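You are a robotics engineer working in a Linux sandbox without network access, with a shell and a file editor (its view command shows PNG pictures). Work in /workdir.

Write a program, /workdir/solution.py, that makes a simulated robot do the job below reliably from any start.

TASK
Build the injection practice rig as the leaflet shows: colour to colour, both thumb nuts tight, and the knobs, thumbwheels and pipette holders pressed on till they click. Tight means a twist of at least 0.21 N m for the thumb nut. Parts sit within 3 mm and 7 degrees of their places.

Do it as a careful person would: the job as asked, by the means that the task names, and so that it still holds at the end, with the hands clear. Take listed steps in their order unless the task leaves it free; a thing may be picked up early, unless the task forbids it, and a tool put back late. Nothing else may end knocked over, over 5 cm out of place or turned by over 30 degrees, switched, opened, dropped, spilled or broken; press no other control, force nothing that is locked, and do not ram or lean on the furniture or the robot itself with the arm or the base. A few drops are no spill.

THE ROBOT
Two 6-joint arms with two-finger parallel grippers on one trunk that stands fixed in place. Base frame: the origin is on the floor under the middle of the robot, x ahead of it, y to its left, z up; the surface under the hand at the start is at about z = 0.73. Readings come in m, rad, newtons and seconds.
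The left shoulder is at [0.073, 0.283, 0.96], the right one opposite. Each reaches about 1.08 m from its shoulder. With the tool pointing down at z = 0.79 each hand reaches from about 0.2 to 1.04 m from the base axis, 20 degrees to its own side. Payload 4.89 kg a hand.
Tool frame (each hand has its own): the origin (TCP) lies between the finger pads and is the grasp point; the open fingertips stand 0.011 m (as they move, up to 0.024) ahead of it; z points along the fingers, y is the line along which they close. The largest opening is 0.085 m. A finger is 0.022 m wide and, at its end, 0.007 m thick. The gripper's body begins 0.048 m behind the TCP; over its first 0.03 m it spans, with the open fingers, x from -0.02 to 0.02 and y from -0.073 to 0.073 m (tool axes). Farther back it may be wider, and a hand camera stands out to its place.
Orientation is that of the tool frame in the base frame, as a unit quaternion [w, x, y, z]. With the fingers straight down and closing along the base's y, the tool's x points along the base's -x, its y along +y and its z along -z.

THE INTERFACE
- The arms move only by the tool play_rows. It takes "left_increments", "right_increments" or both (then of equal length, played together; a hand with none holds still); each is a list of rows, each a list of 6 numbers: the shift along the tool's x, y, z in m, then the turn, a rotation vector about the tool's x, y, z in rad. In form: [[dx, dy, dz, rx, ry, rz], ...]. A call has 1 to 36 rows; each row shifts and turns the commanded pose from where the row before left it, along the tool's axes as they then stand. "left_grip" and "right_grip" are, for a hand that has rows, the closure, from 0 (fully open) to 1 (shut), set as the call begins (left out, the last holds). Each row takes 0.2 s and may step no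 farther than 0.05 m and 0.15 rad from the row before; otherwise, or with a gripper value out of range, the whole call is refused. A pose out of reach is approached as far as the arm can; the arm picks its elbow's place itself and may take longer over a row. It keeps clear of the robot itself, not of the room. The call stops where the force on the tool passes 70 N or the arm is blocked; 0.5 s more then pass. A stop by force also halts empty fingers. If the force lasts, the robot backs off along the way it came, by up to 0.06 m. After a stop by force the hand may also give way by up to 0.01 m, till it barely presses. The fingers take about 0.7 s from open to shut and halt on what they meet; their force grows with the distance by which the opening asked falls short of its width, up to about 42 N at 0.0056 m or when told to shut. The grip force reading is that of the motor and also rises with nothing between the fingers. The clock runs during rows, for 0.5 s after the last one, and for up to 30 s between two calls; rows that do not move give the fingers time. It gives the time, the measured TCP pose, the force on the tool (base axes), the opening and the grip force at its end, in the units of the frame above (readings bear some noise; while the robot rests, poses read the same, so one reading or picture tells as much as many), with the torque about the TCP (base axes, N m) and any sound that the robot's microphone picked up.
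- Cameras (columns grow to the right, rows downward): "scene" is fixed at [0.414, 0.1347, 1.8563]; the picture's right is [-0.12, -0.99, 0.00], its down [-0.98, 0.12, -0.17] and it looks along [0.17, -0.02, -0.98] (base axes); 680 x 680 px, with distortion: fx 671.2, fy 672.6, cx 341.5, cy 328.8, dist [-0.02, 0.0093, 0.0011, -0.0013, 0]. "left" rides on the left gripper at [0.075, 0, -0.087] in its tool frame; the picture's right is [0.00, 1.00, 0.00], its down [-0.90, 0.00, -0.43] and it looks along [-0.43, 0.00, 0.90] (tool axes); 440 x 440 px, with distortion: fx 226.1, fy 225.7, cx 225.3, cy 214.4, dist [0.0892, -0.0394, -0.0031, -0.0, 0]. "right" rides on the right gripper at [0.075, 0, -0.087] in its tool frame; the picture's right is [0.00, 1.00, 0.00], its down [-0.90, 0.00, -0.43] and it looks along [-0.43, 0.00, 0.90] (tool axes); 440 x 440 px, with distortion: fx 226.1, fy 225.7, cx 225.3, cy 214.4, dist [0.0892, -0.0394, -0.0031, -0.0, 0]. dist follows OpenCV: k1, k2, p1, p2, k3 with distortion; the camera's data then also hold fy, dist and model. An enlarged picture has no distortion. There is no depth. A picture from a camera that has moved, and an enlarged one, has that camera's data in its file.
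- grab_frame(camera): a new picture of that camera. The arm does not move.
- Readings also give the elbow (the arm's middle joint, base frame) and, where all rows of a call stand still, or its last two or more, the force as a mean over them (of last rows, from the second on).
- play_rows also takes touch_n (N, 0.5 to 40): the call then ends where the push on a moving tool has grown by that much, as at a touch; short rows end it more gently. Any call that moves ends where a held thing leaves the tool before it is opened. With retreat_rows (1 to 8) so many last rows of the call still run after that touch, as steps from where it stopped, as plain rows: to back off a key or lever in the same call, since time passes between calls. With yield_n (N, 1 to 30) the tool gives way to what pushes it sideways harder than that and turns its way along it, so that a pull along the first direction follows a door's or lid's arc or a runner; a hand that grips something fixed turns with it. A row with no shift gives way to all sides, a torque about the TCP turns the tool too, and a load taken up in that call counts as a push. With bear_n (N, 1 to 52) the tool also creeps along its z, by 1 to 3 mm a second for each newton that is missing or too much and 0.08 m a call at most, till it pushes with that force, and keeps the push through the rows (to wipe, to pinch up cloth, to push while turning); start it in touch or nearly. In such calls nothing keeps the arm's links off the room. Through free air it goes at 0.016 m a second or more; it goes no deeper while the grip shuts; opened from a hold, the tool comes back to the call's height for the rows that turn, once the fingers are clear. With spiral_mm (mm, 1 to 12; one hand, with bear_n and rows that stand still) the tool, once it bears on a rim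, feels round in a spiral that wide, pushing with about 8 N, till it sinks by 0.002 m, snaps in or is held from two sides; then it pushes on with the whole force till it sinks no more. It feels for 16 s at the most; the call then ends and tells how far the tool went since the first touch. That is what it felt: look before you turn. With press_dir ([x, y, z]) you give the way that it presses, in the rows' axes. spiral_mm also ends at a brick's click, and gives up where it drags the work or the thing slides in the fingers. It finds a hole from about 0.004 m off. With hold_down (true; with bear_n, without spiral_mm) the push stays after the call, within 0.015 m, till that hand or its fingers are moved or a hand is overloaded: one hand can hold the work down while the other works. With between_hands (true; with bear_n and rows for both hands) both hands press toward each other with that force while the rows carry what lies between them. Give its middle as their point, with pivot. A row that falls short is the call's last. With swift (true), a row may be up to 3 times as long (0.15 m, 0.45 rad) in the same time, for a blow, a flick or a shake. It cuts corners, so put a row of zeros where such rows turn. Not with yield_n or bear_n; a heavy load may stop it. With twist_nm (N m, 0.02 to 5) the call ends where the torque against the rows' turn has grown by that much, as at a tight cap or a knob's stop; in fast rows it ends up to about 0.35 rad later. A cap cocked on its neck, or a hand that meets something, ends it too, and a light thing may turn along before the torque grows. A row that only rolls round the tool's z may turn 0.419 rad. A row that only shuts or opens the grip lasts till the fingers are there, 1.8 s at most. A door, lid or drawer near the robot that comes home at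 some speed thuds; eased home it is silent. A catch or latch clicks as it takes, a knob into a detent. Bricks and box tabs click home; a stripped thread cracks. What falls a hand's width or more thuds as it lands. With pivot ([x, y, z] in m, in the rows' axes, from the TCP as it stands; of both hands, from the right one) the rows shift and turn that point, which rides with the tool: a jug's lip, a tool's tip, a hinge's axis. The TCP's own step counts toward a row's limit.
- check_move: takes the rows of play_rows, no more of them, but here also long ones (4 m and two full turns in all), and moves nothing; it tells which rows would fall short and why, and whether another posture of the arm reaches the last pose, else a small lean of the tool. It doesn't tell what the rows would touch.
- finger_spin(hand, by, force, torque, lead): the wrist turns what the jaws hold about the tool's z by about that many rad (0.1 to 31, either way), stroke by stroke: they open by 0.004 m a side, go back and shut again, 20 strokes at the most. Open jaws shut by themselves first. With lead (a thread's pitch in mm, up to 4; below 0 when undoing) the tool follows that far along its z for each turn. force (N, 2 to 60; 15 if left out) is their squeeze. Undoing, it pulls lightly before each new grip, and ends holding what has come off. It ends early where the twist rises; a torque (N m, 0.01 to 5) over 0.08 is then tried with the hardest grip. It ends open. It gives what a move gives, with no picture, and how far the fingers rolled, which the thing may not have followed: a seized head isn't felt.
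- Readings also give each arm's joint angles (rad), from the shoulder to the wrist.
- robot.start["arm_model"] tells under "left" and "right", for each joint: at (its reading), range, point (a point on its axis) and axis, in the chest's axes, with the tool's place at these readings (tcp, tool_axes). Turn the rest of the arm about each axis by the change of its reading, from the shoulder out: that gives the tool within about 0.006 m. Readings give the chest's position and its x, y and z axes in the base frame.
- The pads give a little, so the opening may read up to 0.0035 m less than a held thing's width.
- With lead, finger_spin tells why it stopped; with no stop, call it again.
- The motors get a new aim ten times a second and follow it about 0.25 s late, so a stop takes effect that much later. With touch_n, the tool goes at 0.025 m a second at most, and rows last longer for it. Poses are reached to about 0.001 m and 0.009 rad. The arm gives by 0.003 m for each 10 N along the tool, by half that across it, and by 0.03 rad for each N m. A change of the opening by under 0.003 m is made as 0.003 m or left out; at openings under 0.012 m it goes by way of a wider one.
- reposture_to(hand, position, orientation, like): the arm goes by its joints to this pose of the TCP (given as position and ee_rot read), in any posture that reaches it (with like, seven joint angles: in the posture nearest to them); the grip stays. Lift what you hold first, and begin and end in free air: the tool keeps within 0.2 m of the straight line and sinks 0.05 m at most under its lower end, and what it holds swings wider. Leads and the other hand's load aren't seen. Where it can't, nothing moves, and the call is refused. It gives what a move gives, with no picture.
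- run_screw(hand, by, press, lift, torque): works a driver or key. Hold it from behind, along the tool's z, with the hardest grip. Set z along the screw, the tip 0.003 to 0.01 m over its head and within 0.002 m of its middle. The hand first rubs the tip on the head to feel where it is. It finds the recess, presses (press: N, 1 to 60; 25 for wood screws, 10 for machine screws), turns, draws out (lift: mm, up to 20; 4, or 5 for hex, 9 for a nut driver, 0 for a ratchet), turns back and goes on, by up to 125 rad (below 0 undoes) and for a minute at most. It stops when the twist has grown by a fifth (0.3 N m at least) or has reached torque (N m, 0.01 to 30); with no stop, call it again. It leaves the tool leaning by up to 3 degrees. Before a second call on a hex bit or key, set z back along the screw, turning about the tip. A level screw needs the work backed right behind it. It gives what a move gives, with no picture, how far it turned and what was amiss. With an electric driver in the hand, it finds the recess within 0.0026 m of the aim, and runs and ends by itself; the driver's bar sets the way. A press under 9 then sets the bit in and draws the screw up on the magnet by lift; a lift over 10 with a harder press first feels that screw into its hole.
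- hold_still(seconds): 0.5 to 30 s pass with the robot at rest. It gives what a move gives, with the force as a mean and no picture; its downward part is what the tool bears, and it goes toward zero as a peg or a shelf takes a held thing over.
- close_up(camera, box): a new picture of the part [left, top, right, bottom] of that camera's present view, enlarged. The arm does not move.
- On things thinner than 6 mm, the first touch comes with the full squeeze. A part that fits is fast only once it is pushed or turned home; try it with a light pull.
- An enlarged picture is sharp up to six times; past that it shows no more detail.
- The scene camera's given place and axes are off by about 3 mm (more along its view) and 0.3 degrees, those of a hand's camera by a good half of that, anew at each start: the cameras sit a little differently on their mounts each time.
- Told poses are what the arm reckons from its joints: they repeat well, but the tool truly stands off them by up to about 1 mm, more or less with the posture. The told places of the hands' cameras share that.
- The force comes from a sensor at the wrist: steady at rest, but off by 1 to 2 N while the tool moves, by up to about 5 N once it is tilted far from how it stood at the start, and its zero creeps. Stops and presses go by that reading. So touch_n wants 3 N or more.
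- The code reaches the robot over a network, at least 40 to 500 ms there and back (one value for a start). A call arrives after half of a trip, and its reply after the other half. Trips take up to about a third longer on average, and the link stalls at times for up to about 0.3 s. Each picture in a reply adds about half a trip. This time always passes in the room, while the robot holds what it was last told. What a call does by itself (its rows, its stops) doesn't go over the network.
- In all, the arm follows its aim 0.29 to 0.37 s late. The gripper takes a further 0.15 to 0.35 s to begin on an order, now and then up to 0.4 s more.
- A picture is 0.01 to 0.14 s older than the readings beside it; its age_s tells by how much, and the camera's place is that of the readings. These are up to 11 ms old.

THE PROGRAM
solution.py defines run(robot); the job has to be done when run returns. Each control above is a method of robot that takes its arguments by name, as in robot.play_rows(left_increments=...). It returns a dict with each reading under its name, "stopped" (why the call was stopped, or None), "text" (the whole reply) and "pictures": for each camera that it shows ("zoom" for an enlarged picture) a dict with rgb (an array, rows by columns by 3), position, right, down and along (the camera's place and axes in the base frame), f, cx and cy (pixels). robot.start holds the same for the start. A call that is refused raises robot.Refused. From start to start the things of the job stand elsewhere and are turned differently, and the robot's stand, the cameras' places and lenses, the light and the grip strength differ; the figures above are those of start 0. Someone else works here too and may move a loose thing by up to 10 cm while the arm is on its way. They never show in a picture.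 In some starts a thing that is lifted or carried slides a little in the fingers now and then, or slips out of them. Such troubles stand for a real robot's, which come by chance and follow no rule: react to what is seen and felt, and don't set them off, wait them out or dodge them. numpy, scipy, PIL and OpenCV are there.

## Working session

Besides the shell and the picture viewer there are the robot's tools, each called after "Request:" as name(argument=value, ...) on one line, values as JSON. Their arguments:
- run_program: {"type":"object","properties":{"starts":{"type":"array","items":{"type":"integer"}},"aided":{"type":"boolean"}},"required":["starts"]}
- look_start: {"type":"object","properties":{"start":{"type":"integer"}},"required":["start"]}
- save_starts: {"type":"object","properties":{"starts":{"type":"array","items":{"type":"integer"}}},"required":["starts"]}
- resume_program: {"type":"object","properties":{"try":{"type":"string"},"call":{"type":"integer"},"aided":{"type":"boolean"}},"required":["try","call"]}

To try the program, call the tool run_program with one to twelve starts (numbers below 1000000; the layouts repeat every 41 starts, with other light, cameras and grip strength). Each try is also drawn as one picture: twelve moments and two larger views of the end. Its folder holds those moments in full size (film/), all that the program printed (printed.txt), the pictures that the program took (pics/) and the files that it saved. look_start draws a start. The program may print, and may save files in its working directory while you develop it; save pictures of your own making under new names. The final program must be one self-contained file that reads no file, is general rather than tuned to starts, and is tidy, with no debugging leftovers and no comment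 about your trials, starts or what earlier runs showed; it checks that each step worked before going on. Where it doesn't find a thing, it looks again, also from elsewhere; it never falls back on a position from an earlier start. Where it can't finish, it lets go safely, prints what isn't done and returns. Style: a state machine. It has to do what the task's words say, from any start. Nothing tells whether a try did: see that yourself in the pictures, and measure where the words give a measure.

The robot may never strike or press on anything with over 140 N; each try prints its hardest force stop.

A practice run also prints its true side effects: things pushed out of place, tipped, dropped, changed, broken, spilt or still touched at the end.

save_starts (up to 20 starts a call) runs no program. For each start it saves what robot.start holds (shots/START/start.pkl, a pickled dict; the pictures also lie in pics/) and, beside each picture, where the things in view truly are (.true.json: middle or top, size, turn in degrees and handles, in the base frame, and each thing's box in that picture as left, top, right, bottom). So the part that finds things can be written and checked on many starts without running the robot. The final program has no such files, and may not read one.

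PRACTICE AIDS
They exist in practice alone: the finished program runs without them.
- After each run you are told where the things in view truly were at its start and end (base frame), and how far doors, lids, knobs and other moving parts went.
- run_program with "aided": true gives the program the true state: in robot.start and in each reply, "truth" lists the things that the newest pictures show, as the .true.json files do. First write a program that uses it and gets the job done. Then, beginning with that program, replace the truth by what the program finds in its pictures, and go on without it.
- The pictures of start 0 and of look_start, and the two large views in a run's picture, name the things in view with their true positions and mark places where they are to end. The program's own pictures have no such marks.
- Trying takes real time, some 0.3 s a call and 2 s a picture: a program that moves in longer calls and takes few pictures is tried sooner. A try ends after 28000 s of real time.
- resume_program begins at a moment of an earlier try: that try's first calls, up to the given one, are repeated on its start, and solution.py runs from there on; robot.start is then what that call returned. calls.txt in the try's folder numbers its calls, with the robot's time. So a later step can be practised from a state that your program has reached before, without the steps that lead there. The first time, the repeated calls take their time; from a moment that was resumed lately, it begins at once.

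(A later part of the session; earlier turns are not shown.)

Request:
run_program(starts=[6,8,3,4,17,18,20,21], aided=true)

```text
start 6: the program ran to its end; ended at 2251 s after 850 calls; force stops 0; side effects: icsi dial1 is still touched; picture: runs/031_start6/film.png
truly, at the start (base frame, m): injection rig base middle [0.724, 0.175, 0.776], turned -85.0 degrees; riser block middle [0.809, 0.387, 0.737], turned -77.0 degrees; teal coarse drive middle [0.695, 0.461, 0.745], turned -48.0 degrees; fine drive middle [0.49, 0.225, 0.739], turned -106.0 degrees; gold holder arm middle [0.461, 0.323, 0.74], turned 157.0 degrees; teal injector barrel middle [0.638, 0.576, 0.757], turned 19.0 degrees; riser block middle [0.527, -0.167, 0.737], turned -74.0 degrees; red coarse drive middle [0.559, -0.086, 0.745], turned 178.0 degrees; fine drive middle [0.655, -0.097, 0.739], turned -99.0 degrees; gold holder arm middle [0.569, 0.149, 0.74], turned 156.0 degrees; red injector barrel middle [0.881, 0.028, 0.757], turned 179.0 degrees; round stage insert middle [0.835, 0.489, 0.737], turned 104.0 degrees; practice dish middle [0.741, -0.062, 0.736], turned -105.0 degrees; thumb nut middle [0.979, 0.52, 0.738], turned 155.0 degrees; blue drive knob middle [0.878, 0.394, 0.739], turned 140.0 degrees; black injector thumbwheel middle [0.6, 0.293, 0.738], turned 106.0 degrees
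truly, at the end (base frame, m): injection rig base middle [0.724, 0.175, 0.776], turned -85.0 degrees; riser block middle [0.742, 0.307, 0.753], turned -85.0 degrees; teal coarse drive middle [0.725, 0.307, 0.775], turned -85.0 degrees; fine drive middle [0.742, 0.308, 0.791], turned -85.0 degrees; gold holder arm middle [0.743, 0.296, 0.81], turned -84.0 degrees; teal injector barrel middle [0.675, 0.241, 0.773], turned -56.0 degrees; red coarse drive middle [0.75, 0.046, 0.775], turned -84.0 degrees; fine drive middle [0.767, 0.048, 0.791], turned 95.0 degrees; gold holder arm middle [0.765, 0.059, 0.81], turned 95.0 degrees; red injector barrel middle [0.688, 0.101, 0.773], turned -143.0 degrees; round stage insert middle [0.754, 0.178, 0.756], turned -161.0 degrees; practice dish middle [0.754, 0.178, 0.765], turned -68.0 degrees; thumb nut middle [0.741, 0.317, 0.82], turned 35.0 degrees; blue drive knob middle [0.705, 0.314, 0.791], turned -74.0 degrees; black injector thumbwheel middle [0.71, 0.236, 0.834], turned 139.0 degrees; teal pipette holder middle [0.749, 0.234, 0.809], turned -85.0 degrees
teal coarse drive on the teal side: the part slipped out
gold arm on the red side: the part slipped out
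thumb nut on the teal side: the arm was held up
thumb nut on the teal side: tight at 0.32 N m
thumb nut on the red side: tight at 0.30 N m

start 8: the program ran to its end; ended at 1727 s after 632 calls; force stops 0; side effects: none; picture: runs/031_start8/film.png
truly, at the start (base frame, m): injection rig base middle [0.634, 0.219, 0.776], turned -89.0 degrees; riser block middle [0.487, 0.505, 0.737], turned 86.0 degrees; teal coarse drive middle [0.708, 0.553, 0.745], turned 161.0 degrees; fine drive middle [0.394, 0.47, 0.739], turned 44.0 degrees; gold holder arm middle [0.648, 0.444, 0.74], turned 26.0 degrees; teal injector barrel middle [0.583, 0.434, 0.757], turned -102.0 degrees; riser block middle [0.709, 0.014, 0.737], turned -111.0 degrees; red coarse drive middle [0.45, 0.23, 0.745], turned -163.0 degrees; fine drive middle [0.682, -0.057, 0.739], turned -23.0 degrees; gold holder arm middle [0.757, -0.102, 0.74], turned -96.0 degrees; red injector barrel middle [0.503, -0.026, 0.757], turned -97.0 degrees; round stage insert middle [0.749, 0.416, 0.737], turned -90.0 degrees; practice dish middle [0.823, -0.08, 0.736], turned -91.0 degrees; thumb nut middle [0.814, 0.593, 0.738], turned 56.0 degrees; blue drive knob middle [0.806, 0.521, 0.739], turned 35.0 degrees; black injector thumbwheel middle [0.632, 0.568, 0.738], turned -180.0 degrees
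truly, at the end (base frame, m): injection rig base middle [0.633, 0.219, 0.776], turned -89.0 degrees; riser block middle [0.66, 0.35, 0.753], turned -88.0 degrees; teal coarse drive middle [0.644, 0.351, 0.775], turned -89.0 degrees; fine drive middle [0.661, 0.35, 0.791], turned -89.0 degrees; gold holder arm middle [0.661, 0.339, 0.81], turned -89.0 degrees; teal injector barrel middle [0.583, 0.434, 0.757], turned -102.0 degrees; riser block middle [0.666, 0.089, 0.753], turned 91.0 degrees; red coarse drive middle [0.649, 0.089, 0.775], turned -88.0 degrees; fine drive middle [0.667, 0.089, 0.791], turned 92.0 degrees; gold holder arm middle [0.666, 0.101, 0.81], turned 92.0 degrees; red injector barrel middle [0.503, -0.026, 0.757], turned -97.0 degrees; round stage insert middle [0.663, 0.22, 0.756], turned -121.0 degrees; practice dish middle [0.663, 0.219, 0.765], turned -79.0 degrees; thumb nut middle [0.66, 0.36, 0.82], turned -137.0 degrees; blue drive knob middle [0.624, 0.359, 0.791], turned 106.0 degrees; black injector thumbwheel middle [0.632, 0.568, 0.738], turned -180.0 degrees
stage insert: the part slipped out
thumb nut on the teal side: tight at 0.29 N m
thumb nut on the red side: tight at 0.31 N m

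start 3: the program ran to its end; ended at 3294 s after 1249 calls; force stops 0; side effects: icsi nut1 on the floor; picture: runs/031_start3/film.png
truly, at the start (base frame, m): injection rig base middle [0.748, 0.143, 0.776], turned -91.0 degrees; riser block middle [0.724, 0.38, 0.737], turned -168.0 degrees; teal coarse drive middle [1.055, 0.401, 0.745], turned 66.0 degrees; fine drive middle [0.823, 0.362, 0.739], turned 69.0 degrees; gold holder arm middle [0.582, 0.305, 0.74], turned -52.0 degrees; teal injector barrel middle [0.859, 0.443, 0.757], turned 53.0 degrees; riser block middle [0.622, 0.104, 0.737], turned -102.0 degrees; red coarse drive middle [0.686, -0.088, 0.745], turned -12.0 degrees; fine drive middle [0.879, -0.159, 0.739], turned -85.0 degrees; gold holder arm middle [0.72, -0.197, 0.74], turned -85.0 degrees; red injector barrel middle [0.759, -0.05, 0.757], turned 74.0 degrees; round stage insert middle [0.763, 0.488, 0.737], turned -30.0 degrees; practice dish middle [0.807, -0.112, 0.736], turned -58.0 degrees; thumb nut middle [0.608, 0.173, 0.738], turned -174.0 degrees; blue drive knob middle [0.671, 0.523, 0.739], turned -157.0 degrees; black injector thumbwheel middle [0.842, 0.516, 0.738], turned 167.0 degrees
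truly, at the end (base frame, m): injection rig base middle [0.748, 0.144, 0.776], turned -91.0 degrees; riser block middle [0.781, 0.273, 0.753], turned -92.0 degrees; teal coarse drive middle [0.764, 0.274, 0.775], turned -91.0 degrees; fine drive middle [0.781, 0.273, 0.791], turned -91.0 degrees; gold holder arm middle [0.781, 0.262, 0.81], turned -91.0 degrees; teal injector barrel middle [0.859, 0.443, 0.757], turned 53.0 degrees; riser block middle [0.776, 0.013, 0.753], turned 89.0 degrees; red coarse drive middle [0.759, 0.012, 0.775], turned -91.0 degrees; fine drive middle [0.776, 0.013, 0.791], turned 89.0 degrees; gold holder arm middle [0.776, 0.024, 0.81], turned 89.0 degrees; red injector barrel middle [0.758, -0.08, 0.741], turned -169.0 degrees; round stage insert middle [0.778, 0.143, 0.756], turned -138.0 degrees; practice dish middle [0.767, 0.142, 0.769], turned 142.0 degrees; thumb nut middle [0.183, 0.464, 0.015], turned 68.0 degrees; blue drive knob middle [0.671, 0.523, 0.739], turned -157.0 degrees; black injector thumbwheel middle [0.842, 0.516, 0.738], turned 167.0 degrees
stage insert: the fingers are empty
thumb nut on the teal side: the arm was held up
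thumb nut on the teal side: the arm was held up
thumb nut on the teal side: the arm was held up

start 4: the program ran to its end; ended at 1555 s after 542 calls; force stops 0; side effects: icsi knob1 is still touched; picture: runs/031_start4/film.png
truly, at the start (base frame, m): injection rig base middle [0.582, 0.191, 0.776], turned -85.0 degrees; riser block middle [0.351, 0.372, 0.737], turned 104.0 degrees; teal coarse drive middle [0.425, 0.302, 0.745], turned -172.0 degrees; fine drive middle [0.421, 0.213, 0.739], turned -63.0 degrees; gold holder arm middle [0.481, 0.466, 0.74], turned 141.0 degrees; teal injector barrel middle [0.791, 0.559, 0.757], turned -16.0 degrees; riser block middle [0.794, -0.143, 0.737], turned -136.0 degrees; red coarse drive middle [0.439, 0.04, 0.745], turned -70.0 degrees; fine drive middle [0.576, -0.157, 0.739], turned -16.0 degrees; gold holder arm middle [0.597, -0.021, 0.74], turned 166.0 degrees; red injector barrel middle [0.905, -0.107, 0.757], turned 114.0 degrees; round stage insert middle [0.708, 0.514, 0.737], turned -17.0 degrees; practice dish middle [0.74, -0.034, 0.736], turned -119.0 degrees; thumb nut middle [0.41, 0.449, 0.738], turned 66.0 degrees; blue drive knob middle [0.565, 0.468, 0.739], turned -122.0 degrees; black injector thumbwheel middle [0.655, 0.411, 0.738], turned 52.0 degrees
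truly, at the end (base frame, m): injection rig base middle [0.582, 0.191, 0.776], turned -85.0 degrees; riser block middle [0.6, 0.323, 0.753], turned -85.0 degrees; teal coarse drive middle [0.582, 0.322, 0.775], turned -85.0 degrees; fine drive middle [0.599, 0.323, 0.791], turned -85.0 degrees; gold holder arm middle [0.601, 0.312, 0.81], turned -85.0 degrees; teal injector barrel middle [0.791, 0.559, 0.757], turned -16.0 degrees; red coarse drive middle [0.607, 0.062, 0.775], turned -85.0 degrees; fine drive middle [0.624, 0.064, 0.791], turned 95.0 degrees; gold holder arm middle [0.622, 0.075, 0.81], turned 95.0 degrees; red injector barrel middle [0.905, -0.107, 0.757], turned 114.0 degrees; round stage insert middle [0.611, 0.194, 0.756], turned -46.0 degrees; practice dish middle [0.612, 0.193, 0.765], turned -22.0 degrees; thumb nut middle [0.599, 0.333, 0.82], turned -162.0 degrees; blue drive knob middle [0.556, 0.331, 0.8], turned 174.0 degrees; black injector thumbwheel middle [0.655, 0.411, 0.738], turned 52.0 degrees; teal pipette holder middle [0.713, 0.243, 0.783], turned -83.0 degrees
thumb nut on the teal side: tight at 0.35 N m
thumb nut on the red side: tight at 0.39 N m

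start 17: the program ran to its end; ended at 1599 s after 748 calls; force stops 0; side effects: none; picture: runs/031_start17/film.png
truly, at the start (base frame, m): injection rig base middle [0.632, 0.133, 0.776], turned -91.0 degrees; riser block middle [0.659, 0.347, 0.737], turned -50.0 degrees; teal coarse drive middle [0.379, 0.235, 0.745], turned -1.0 degrees; fine drive middle [0.545, 0.427, 0.739], turned -55.0 degrees; gold holder arm middle [0.636, 0.425, 0.74], turned -17.0 degrees; teal injector barrel middle [0.468, 0.147, 0.757], turned 127.0 degrees; riser block middle [0.718, -0.161, 0.737], turned -154.0 degrees; red coarse drive middle [0.433, -0.073, 0.745], turned 41.0 degrees; fine drive middle [0.573, -0.093, 0.739], turned -23.0 degrees; gold holder arm middle [0.492, -0.202, 0.74], turned -13.0 degrees; red injector barrel middle [0.578, -0.195, 0.757], turned -172.0 degrees; round stage insert middle [0.765, 0.278, 0.737], turned -92.0 degrees; practice dish middle [0.782, -0.098, 0.736], turned -52.0 degrees; thumb nut middle [0.905, 0.313, 0.738], turned -151.0 degrees; blue drive knob middle [0.618, 0.487, 0.739], turned -153.0 degrees; black injector thumbwheel middle [0.785, 0.379, 0.738], turned 21.0 degrees
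truly, at the end (base frame, m): injection rig base middle [0.63, 0.134, 0.776], turned -92.0 degrees; riser block middle [0.665, 0.262, 0.753], turned -92.0 degrees; teal coarse drive middle [0.648, 0.264, 0.775], turned -92.0 degrees; fine drive middle [0.665, 0.263, 0.791], turned -92.0 degrees; gold holder arm middle [0.465, 0.281, 0.765], turned 3.0 degrees; teal injector barrel middle [0.439, 0.15, 0.741], turned 180.0 degrees; riser block middle [0.656, 0.002, 0.753], turned 88.0 degrees; red coarse drive middle [0.639, 0.003, 0.775], turned -93.0 degrees; fine drive middle [0.656, 0.002, 0.791], turned 88.0 degrees; gold holder arm middle [0.656, 0.014, 0.81], turned 87.0 degrees; red injector barrel middle [0.586, 0.066, 0.773], turned 54.0 degrees; round stage insert middle [0.66, 0.133, 0.756], turned -95.0 degrees; practice dish middle [0.66, 0.132, 0.765], turned 1.0 degrees; thumb nut middle [0.905, 0.313, 0.738], turned -151.0 degrees; blue drive knob middle [0.618, 0.487, 0.739], turned -153.0 degrees; black injector thumbwheel middle [0.785, 0.379, 0.738], turned 21.0 degrees
gold arm on the teal side: the arm was held up
gold arm on the teal side: the arm was held up
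gold arm on the teal side: the arm was held up
gold arm on the teal side: the arm was held up
gold arm on the teal side: the arm was held up
gold arm on the teal side: the arm was held up
gold arm on the teal side: the arm was held up
gold arm on the teal side: the arm was held up
gold arm on the teal side: the arm was held up
gold arm on the teal side: the arm was held up
gold arm on the teal side: the arm was held up
gold arm on the teal side: the arm was held up
gold arm on the teal side: the arm was held up
gold arm on the teal side: the arm was held up
thumb nut on the red side: tight at 0.30 N m
teal barrel on the teal side: the arm was held up
teal barrel on the teal side: the arm was held up
teal barrel on the teal side: the arm was held up
teal barrel on the teal side: the arm was held up
teal barrel on the teal side: the arm was held up
teal barrel on the teal side: the arm was held up
teal barrel on the teal side: the arm was held up
teal barrel on the teal side: the arm was held up
teal barrel on the teal side: the arm was held up
teal barrel on the teal side: the arm was held up
teal barrel on the teal side: the arm was held up
teal barrel on the teal side: the arm was held up
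teal barrel on the teal side: the arm was held up
teal barrel on the teal side: the arm was held up
The rig is built.

start 18: the program ran to its end; ended at 1982 s after 687 calls; force stops 0; side effects: none; picture: runs/031_start18/film.png
truly, at the start (base frame, m): injection rig base middle [0.651, 0.149, 0.776], turned -92.0 degrees; riser block middle [0.465, 0.242, 0.737], turned 162.0 degrees; teal coarse drive middle [0.719, 0.419, 0.745], turned 110.0 degrees; fine drive middle [0.868, 0.519, 0.739], turned 5.0 degrees; gold holder arm middle [0.622, 0.403, 0.74], turned 59.0 degrees; teal injector barrel middle [0.425, 0.341, 0.757], turned 56.0 degrees; riser block middle [0.514, 0.179, 0.737], turned -43.0 degrees; red coarse drive middle [0.608, -0.061, 0.745], turned -85.0 degrees; fine drive middle [0.438, 0.092, 0.739], turned 105.0 degrees; gold holder arm middle [0.483, -0.021, 0.74], turned 4.0 degrees; red injector barrel middle [0.757, -0.12, 0.757], turned 49.0 degrees; round stage insert middle [0.709, 0.527, 0.737], turned 73.0 degrees; practice dish middle [0.608, -0.171, 0.736], turned 145.0 degrees; thumb nut middle [0.565, 0.492, 0.738], turned -165.0 degrees; blue drive knob middle [0.412, 0.423, 0.739], turned -132.0 degrees; black injector thumbwheel middle [0.865, 0.452, 0.738], turned 56.0 degrees
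truly, at the end (base frame, m): injection rig base middle [0.651, 0.149, 0.776], turned -92.0 degrees; riser block middle [0.686, 0.278, 0.753], turned -92.0 degrees; teal coarse drive middle [0.669, 0.28, 0.775], turned -92.0 degrees; fine drive middle [0.686, 0.278, 0.791], turned -92.0 degrees; gold holder arm middle [0.685, 0.267, 0.81], turned -92.0 degrees; teal injector barrel middle [0.425, 0.341, 0.757], turned 56.0 degrees; riser block middle [0.676, 0.018, 0.753], turned 88.0 degrees; red coarse drive middle [0.659, 0.018, 0.775], turned -92.0 degrees; fine drive middle [0.677, 0.018, 0.791], turned 88.0 degrees; gold holder arm middle [0.676, 0.029, 0.81], turned 89.0 degrees; red injector barrel middle [0.757, -0.12, 0.757], turned 49.0 degrees; round stage insert middle [0.681, 0.148, 0.756], turned 78.0 degrees; practice dish middle [0.682, 0.148, 0.765], turned -77.0 degrees; thumb nut middle [0.686, 0.288, 0.82], turned -180.0 degrees; blue drive knob middle [0.565, 0.293, 0.739], turned 28.0 degrees; black injector thumbwheel middle [0.865, 0.452, 0.738], turned 56.0 degrees
stage insert: the part slipped out
thumb nut on the teal side: the part slipped out
thumb nut on the teal side: tight at 0.30 N m
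thumb nut on the red side: tight at 0.29 N m

start 20: the program ran to its end; ended at 1861 s after 791 calls; force stops 0; side effects: none; picture: runs/031_start20/film.png
truly, at the start (base frame, m): injection rig base middle [0.621, 0.127, 0.776], turned -89.0 degrees; riser block middle [0.359, 0.186, 0.737], turned -149.0 degrees; teal coarse drive middle [0.525, 0.447, 0.745], turned -172.0 degrees; fine drive middle [0.74, 0.513, 0.739], turned 125.0 degrees; gold holder arm middle [0.638, 0.423, 0.74], turned -56.0 degrees; teal injector barrel middle [0.527, 0.344, 0.757], turned 147.0 degrees; riser block middle [0.551, -0.148, 0.737], turned 53.0 degrees; red coarse drive middle [0.49, -0.047, 0.745], turned -167.0 degrees; fine drive middle [0.667, -0.098, 0.739], turned -89.0 degrees; gold holder arm middle [0.843, -0.13, 0.74], turned 170.0 degrees; red injector barrel middle [0.796, -0.075, 0.757], turned -51.0 degrees; round stage insert middle [0.69, 0.339, 0.737], turned -93.0 degrees; practice dish middle [0.571, -0.079, 0.736], turned -161.0 degrees; thumb nut middle [0.752, 0.334, 0.738], turned -91.0 degrees; blue drive knob middle [0.733, 0.411, 0.739], turned 153.0 degrees; black injector thumbwheel middle [0.63, 0.497, 0.738], turned 110.0 degrees
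truly, at the end (base frame, m): injection rig base middle [0.634, 0.093, 0.776], turned -88.0 degrees; riser block middle [0.661, 0.224, 0.753], turned -88.0 degrees; teal coarse drive middle [0.644, 0.224, 0.775], turned -89.0 degrees; fine drive middle [0.661, 0.223, 0.791], turned -88.0 degrees; gold holder arm middle [0.425, 0.274, 0.742], turned -106.0 degrees; teal injector barrel middle [0.59, 0.161, 0.773], turned 74.0 degrees; red coarse drive middle [0.65, -0.038, 0.775], turned -88.0 degrees; fine drive middle [0.667, -0.037, 0.791], turned 88.0 degrees; gold holder arm middle [0.667, -0.025, 0.81], turned 92.0 degrees; red injector barrel middle [0.525, 0.416, 0.741], turned 118.0 degrees; round stage insert middle [0.664, 0.093, 0.756], turned -161.0 degrees; practice dish middle [0.664, 0.092, 0.768], turned -128.0 degrees; thumb nut middle [0.752, 0.334, 0.738], turned -91.0 degrees; blue drive knob middle [0.733, 0.411, 0.739], turned 153.0 degrees; black injector thumbwheel middle [0.63, 0.497, 0.738], turned 110.0 degrees; teal pipette holder middle [0.759, 0.206, 0.783], turned -93.0 degrees
gold arm on the teal side: the part slipped out
gold arm on the teal side: the arm was held up
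gold arm on the teal side: the arm was held up
gold arm on the teal side: the arm was held up
gold arm on the teal side: the arm was held up
gold arm on the teal side: the arm was held up
gold arm on the teal side: the arm was held up
gold arm on the teal side: the arm was held up
gold arm on the teal side: the arm was held up
gold arm on the teal side: the arm was held up
gold arm on the teal side: the arm was held up
gold arm on the teal side: the arm was held up
gold arm on the teal side: the arm was held up
gold arm on the teal side: the arm was held up
gold arm on the teal side: the arm was held up
gold arm on the red side: the base has moved
thumb nut on the red side: tight at 0.29 N m
red barrel on the red side: the part slipped out
red barrel on the red side: the arm was held up
red barrel on the red side: the arm was held up
red barrel on the red side: the arm was held up
red barrel on the red side: the arm was held up
red barrel on the red side: the arm was held up
red barrel on the red side: the arm was held up
red barrel on the red side: the arm was held up
red barrel on the red side: the arm was held up
red barrel on the red side: the arm was held up
red barrel on the red side: the arm was held up
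red barrel on the red side: the arm was held up
red barrel on the red side: the arm was held up
red barrel on the red side: the arm was held up
thumbwheel on the teal side: the arm was held up
thumbwheel on the teal side: the arm was held up
thumbwheel on the teal side: the arm was held up
thumbwheel on the teal side: the arm was held up
thumbwheel on the teal side: the arm was held up
thumbwheel on the teal side: the arm was held up
thumbwheel on the teal side: the arm was held up
thumbwheel on the teal side: the arm was held up
thumbwheel on the teal side: the arm was held up
thumbwheel on the teal side: the arm was held up
thumbwheel on the teal side: the arm was held up
thumbwheel on the teal side: the arm was held up
thumbwheel on the teal side: the arm was held up
thumbwheel on the teal side: the arm was held up
thumbwheel on the teal side: the arm was held up
The rig is built.

start 21: the program ran to its end; ended at 1661 s after 606 calls; force stops 0; side effects: icsi knob1 is still touched; picture: runs/031_start21/film.png
truly, at the start (base frame, m): injection rig base middle [0.551, 0.158, 0.776], turned -179.0 degrees; riser block middle [0.593, 0.462, 0.737], turned 170.0 degrees; teal coarse drive middle [0.685, 0.415, 0.745], turned -53.0 degrees; fine drive middle [0.505, 0.412, 0.739], turned 137.0 degrees; gold holder arm middle [0.515, 0.295, 0.74], turned 126.0 degrees; teal injector barrel middle [0.678, 0.276, 0.757], turned -96.0 degrees; riser block middle [0.509, 0.019, 0.737], turned 13.0 degrees; red coarse drive middle [0.521, -0.286, 0.745], turned 39.0 degrees; fine drive middle [0.737, 0.025, 0.739], turned -3.0 degrees; gold holder arm middle [0.651, -0.125, 0.74], turned -158.0 degrees; red injector barrel middle [0.571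, -0.182, 0.757], turned -82.0 degrees; round stage insert middle [0.809, 0.319, 0.737], turned -31.0 degrees; practice dish middle [0.651, 0.033, 0.736], turned -20.0 degrees; thumb nut middle [0.769, 0.453, 0.738], turned -83.0 degrees; blue drive knob middle [0.976, 0.452, 0.739], turned -176.0 degrees; black injector thumbwheel middle [0.594, 0.314, 0.738], turned -84.0 degrees
truly, at the end (base frame, m): injection rig base middle [0.55, 0.159, 0.776], turned -179.0 degrees; riser block middle [0.681, 0.132, 0.753], turned -178.0 degrees; teal coarse drive middle [0.681, 0.148, 0.775], turned -179.0 degrees; fine drive middle [0.681, 0.132, 0.791], turned -179.0 degrees; gold holder arm middle [0.67, 0.131, 0.81], turned -179.0 degrees; teal injector barrel middle [0.678, 0.276, 0.757], turned -96.0 degrees; riser block middle [0.421, 0.126, 0.753], turned 1.0 degrees; red coarse drive middle [0.42, 0.143, 0.775], turned -178.0 degrees; fine drive middle [0.422, 0.126, 0.791], turned 1.0 degrees; gold holder arm middle [0.432, 0.126, 0.81], turned 1.0 degrees; red injector barrel middle [0.571, -0.182, 0.757], turned -82.0 degrees; round stage insert middle [0.551, 0.129, 0.756], turned -44.0 degrees; practice dish middle [0.552, 0.128, 0.765], turned -107.0 degrees; thumb nut middle [0.691, 0.132, 0.82], turned -43.0 degrees; blue drive knob middle [0.691, 0.171, 0.8], turned -136.0 degrees; black injector thumbwheel middle [0.594, 0.314, 0.738], turned -84.0 degrees
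thumb nut on the teal side: tight at 0.39 N m
thumb nut on the red side: tight at 0.27 N m
```

```bash
cd /workdir && ls && ls src dev && wc -l src/* && ls runs | tail -12
```

```text
__pycache__
build.sh
dev
final.sh
pics
runs
shots
solution.py
src
start0
tmp
dev:
cam0.py
colstat.py
core.py
dropdata.py
dry.py
dry2.sh
dryview.py
ed.py
hook.py
lib0.py
load.py
m_base.py
m_holder.py
m_parts.py
measure.py
mosaic.py
replay.py
resume.py
t_bench.py
t_cal.py
t_drop.py
t_hand.py
t_leaf.py
t_plan.py
t_plan2.py
t_search.py
t_survey.py
tri.py
x_drop.py
x_fall.py
x_probe.py
x_slip.py
x_survey.py
x_wall.py

src:
10_geom.py
20_shape.py
25_kit.py
30_vision.py
35_find.py
40_arm.py
50_room.py
55_plan.py
60_job.py
    91 src/10_geom.py
   107 src/20_shape.py
   204 src/25_kit.py
   347 src/30_vision.py
   135 src/35_find.py
   201 src/40_arm.py
   147 src/50_room.py
   243 src/55_plan.py
   574 src/60_job.py
  2049 total
030_start16
030_start19
030_start6
030_start8
031_start17
031_start18
031_start20
031_start21
031_start3
031_start4
031_start6
031_start8
```

```bash
cd /workdir && cat src/40_arm.py
```

```text
# ---------------------------------------------------------------- the arms

UPPER_ARM, FOREARM, WRIST_SIDE, WRIST_LINK, TOOL_LENGTH = 0.425, 0.392, 0.134, 0.100, 0.242
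FULL_OPENING = 0.0853


def fingertip(opening):
    """How far the fingertips stand ahead of the TCP: they swing forward as they shut."""
    return np.sqrt(0.0575 ** 2 - (0.037 - (0.085 - opening) / 2) ** 2) - 0.033


@functools.lru_cache(maxsize=None)
def hand_shape(opening):
    """The gripper in the tool frame, for an opening in whole mm."""
    shape = Shape(1.6)
    tip, gap = fingertip(opening * MM) / MM, opening / 2
    for side in (1, -1):
        shape.box(-11, 11, side * gap, side * (gap + 7.5), tip - 7, tip)
        shape.box(-11, 11, side * gap, side * (gap + 13.5), tip - 38, tip - 6)
    shape.step = 3.0
    for side in (1, -1):
        shape.box(-19.5, 19.5, side * (gap - 1), side * (gap + 29), tip - 58, tip - 39)
    shape.box(-20, 20, -min(gap + 41, 72), min(gap + 41, 72), -62, -48)
    shape.box(-20, 20, -64 - gap / 5, 64 + gap / 5, -97, -62)
    shape.step = 5.0
    shape.drum(0, 0, 39, -200, -97)
    return shape


def camera_shape():
    """The camera, its bracket and the box opposite, in the tool frame."""
    shape = Shape(3.0)
    shape.box(69, 95, -16, 16, -112, -86, -25 * DEG)
    shape.box(38, 74, -7, 7, -118, -108, -25 * DEG)
    shape.box(-51, -28, -15, 15, -119, -81)
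    return shape


CAMERA = camera_shape()


def tool_pose(position, yaw, tilt=0.0):
    """A tool that points down with its camera on the side given by yaw, then tilted about its closing line."""
    return pose(*position, yaw) @ DOWN @ pitch(tilt)


def tool_angles(tool):
    yaw = np.arctan2(tool[0, 1], -tool[1, 1])
    level = pose(yaw=-yaw) @ tool
    return yaw, np.arctan2(level[0, 2], -level[2, 2])


class Arm:
    """One arm with its gripper and camera: what it can reach, where it was told to be, and what it last read."""

    def __init__(self, robot, name):
        self.robot, self.name = robot, name
        self.side = 1 if name == "left" else -1
        start = robot.start
        self.shoulder = np.array(start["chest position"]) + start["arm_model"][name]["point"][0]
        self.roll_limit = start["arm_model"][name]["range"][-1][1]
        self.clicked = False
        self.read(start)
        picture = start["pictures"][name]
        self.lens = {key: picture[key] for key in ("f", "cx", "cy", "dist")}
        self.frame_size = len(picture["rgb"])
        self.mount = inv(self.tool) @ camera_pose(picture)
        self.correction = np.eye(4)
        self.rest = tool_pose([0.42, 0.3 * self.side, 1.27], np.pi)

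    def read(self, reply):
        w, x, y, z = reply[self.name + "_ee_rot"]
        self.tool = pose(*reply[self.name + "_position"])
        self.tool[:3, :3] = Rotation.from_quat([x, y, z, w]).as_matrix()
        self.force = np.array(reply[self.name + "_wrist_force"])
        self.torque = np.array(reply[self.name + "_ft_torque"])
        self.opening, self.stopped = reply[self.name + "_width"], reply["stopped"]
        self.listen(reply)

    def listen(self, reply):
        self.clicked |= bool(re.search("heard:.*(snap|click)", reply["text"]))
        return reply

    def posture(self, tool, spare=0.008):
        """Elbow, the two wrist points and the roll of the last joint for a tool pose; None out of reach."""
        centre = tool[:3, 3] - TOOL_LENGTH * tool[:3, 2]
        out = centre - self.shoulder
        level = norm(out[:2])
        if level < 0.28:
            return None
        pan = np.arctan2(out[1], out[0]) + self.side * np.arcsin(WRIST_SIDE / level)
        ahead, across = np.array([np.cos(pan), np.sin(pan), 0]), np.array([-np.sin(pan), np.cos(pan), 0])
        link = np.cross(tool[:3, 2], across)
        link /= norm(link)
        wrist = centre - WRIST_LINK * link + self.side * WRIST_SIDE * across
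        span = norm(wrist - self.shoulder)
        if not 0.24 < span < UPPER_ARM + FOREARM - spare:
            return None
        rise = np.arcsin((wrist[2] - self.shoulder[2]) / span)
        rise += np.arccos((UPPER_ARM ** 2 + span ** 2 - FOREARM ** 2) / (2 * UPPER_ARM * span))
        elbow = self.shoulder + UPPER_ARM * (np.cos(rise) * ahead + [0, 0, np.sin(rise)])
        roll = np.arctan2(np.cross(-link, tool[:3, 0]) @ tool[:3, 2], -link @ tool[:3, 0])
        if abs(roll) > self.roll_limit - 7 * spare:
            return None
        return elbow, wrist, centre - WRIST_LINK * link, roll

    def rolled(self, place, roll):
        """The upright tool at a place, with the last joint at this roll."""
        out = place - self.shoulder
        return tool_pose(place, np.arctan2(out[1], out[0]) + self.side * np.arcsin(WRIST_SIDE / norm(out[:2])) + np.pi - roll)

    def course(self, start, goal, step=0.048, turn=0.14):
        """Tool poses on the straight way to the goal, turning the way round that the wrist allows."""
        ends = []
        for tool in (start, goal):
            yaw, tilt = tool_angles(tool)
            out = tool[:3, 3] - TOOL_LENGTH * tool[:3, 2] - self.shoulder
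            pan = np.arctan2(out[1], out[0]) + self.side * np.arcsin(min(WRIST_SIDE / norm(out[:2]), 1))
            posture = self.posture(tool, spare=0)
            middle = pan + np.pi - (posture[3] if posture else 0)
            yaw = middle + wrap(yaw - middle)
            rest = untwist(inv(tool_pose(tool[:3, 3], yaw, tilt)) @ tool)
            ends.append(np.r_[tool[:3, 3], yaw, tilt, rest])
        change = ends[1] - ends[0]
        count = int(max(norm(change[:3]) / step, (norm(change[3:5]) + norm(change[8:])) / turn)) + 1
        places = [ends[0] + change * (i + 1) / count for i in range(count)]
        return [tool_pose(p[:3], p[3], p[4]) @ twist(p[5:]) for p in places]

    def play(self, poses, opening=None, **options):
        """Goes through the poses; tells whether it got to the last one unhindered."""
        if opening is not None:
            options[self.name + "_grip"] = float(np.clip(1 - opening / FULL_OPENING, 0, 1))
        chain = [self.tool, *poses]
        rows = [untwist(inv(a) @ b).round(8).tolist() for a, b in zip(chain, chain[1:])]
        for first in range(0, len(rows), 36):
            options[self.name + "_increments"] = rows[first:first + 36]
            self.read(self.robot.play_rows(**options))
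            if self.stopped and "left the tool" in self.stopped:
                raise Dropped("the part slipped out")
            if self.stopped:
                return False
        return True

    def move(self, *goals, opening=None, first_step=0.048):
        """Goes straight from goal to goal. The arm lands best after a last row of a few mm, so each leg ends with one."""
        poses = [self.tool]
        for goal in goals:
            poses += self.course(poses[-1], goal, first_step if goal is goals[0] else 0.048)
            last = untwist(inv(poses[-2]) @ goal)
            share = 1 / max(norm(last[:3]) / 0.005, norm(last[3:]) / 0.04, 1e-9)
            if share < 0.6:
                poses.insert(-1, poses[-2] @ twist(last * (1 - share)))
            poses.append(goal)
        if self.play(poses[1:], opening) and norm((self.tool - goal)[:3, 3]) > 0.003:
            self.play([*self.course(self.tool, goal, 0.02), goal])
        if self.stopped or norm((self.tool - goal)[:3, 3]) > 0.008:
            raise Trouble("the arm was held up")

    def feel(self, distance, touch, gentle=0.006, way=UP):
        """Goes so far against a direction, slowly at first and at last; gives the distance left where it touched something."""
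        start, depths = self.tool, [0.0]
        while depths[-1] < distance:
            is_slow = depths[-1] < gentle or depths[-1] > distance - 0.011
            depths.append(min(depths[-1] + (0.0015 if is_slow else 0.005), distance))
        self.play([pose(*(-depth * way)) @ start for depth in depths[1:]], touch_n=touch)
        return distance - (start[:3, 3] - self.tool[:3, 3]) @ way

    def bear(self, force, poses=None, **options):
        """Presses straight down, standing still or going through the poses."""
        if self.tool[2, 2] > -np.cos(2 * DEG):
            options["press_dir"] = (-self.tool[2, :3]).tolist()
        self.play(poses or [self.tool] * 2, bear_n=force, **options)

    def roll(self, angle, *then, **options):
        """Turns about the fingers' own line, clockwise from behind; tells whether it got all the way."""
        turns = np.linspace(0, angle, int(abs(angle) / 0.41) + 2)[1:]
        return self.play([*(self.tool @ pose(yaw=turn) for turn in turns), *then], **options)

    def grip(self, opening):
        self.play([self.tool], opening)

    def look(self, box=None):
        """An enlarged picture of a part of this hand's view, or of all of it."""
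        box = [0, 0, self.frame_size, self.frame_size] if box is None else [int(v) for v in box]
        picture = self.listen(self.robot.close_up(camera=self.name, box=box))["pictures"]["zoom"]
        return View(picture, self, [(hand_shape(round(self.opening / MM)), self.tool)])

    def look_at(self, points):
        """An enlarged picture that just holds these points, as far as the camera sees them."""
        lens, size = self.lens, self.frame_size
        seen = apply(inv(self.tool @ self.mount @ self.correction), points)
        flat = np.clip(seen[:, :2] / np.maximum(seen[:, 2:], 0.01), -1.1, 1.1)
        square = (flat ** 2).sum(1, keepdims=True)
        pixels = flat * (1 + lens["dist"][0] * square + lens["dist"][1] * square ** 2) * lens["f"]
        pixels = np.clip(pixels + (lens["cx"], lens["cy"]), 0, size)
        low, high = pixels.min(0), pixels.max(0)
        side = int(np.clip((high - low).max(), size / 6 + 1, size))
        corner = np.clip((low + high - side) / 2, 0, size - side).astype(int)
        return self.look([*corner, *(corner + side)])
```

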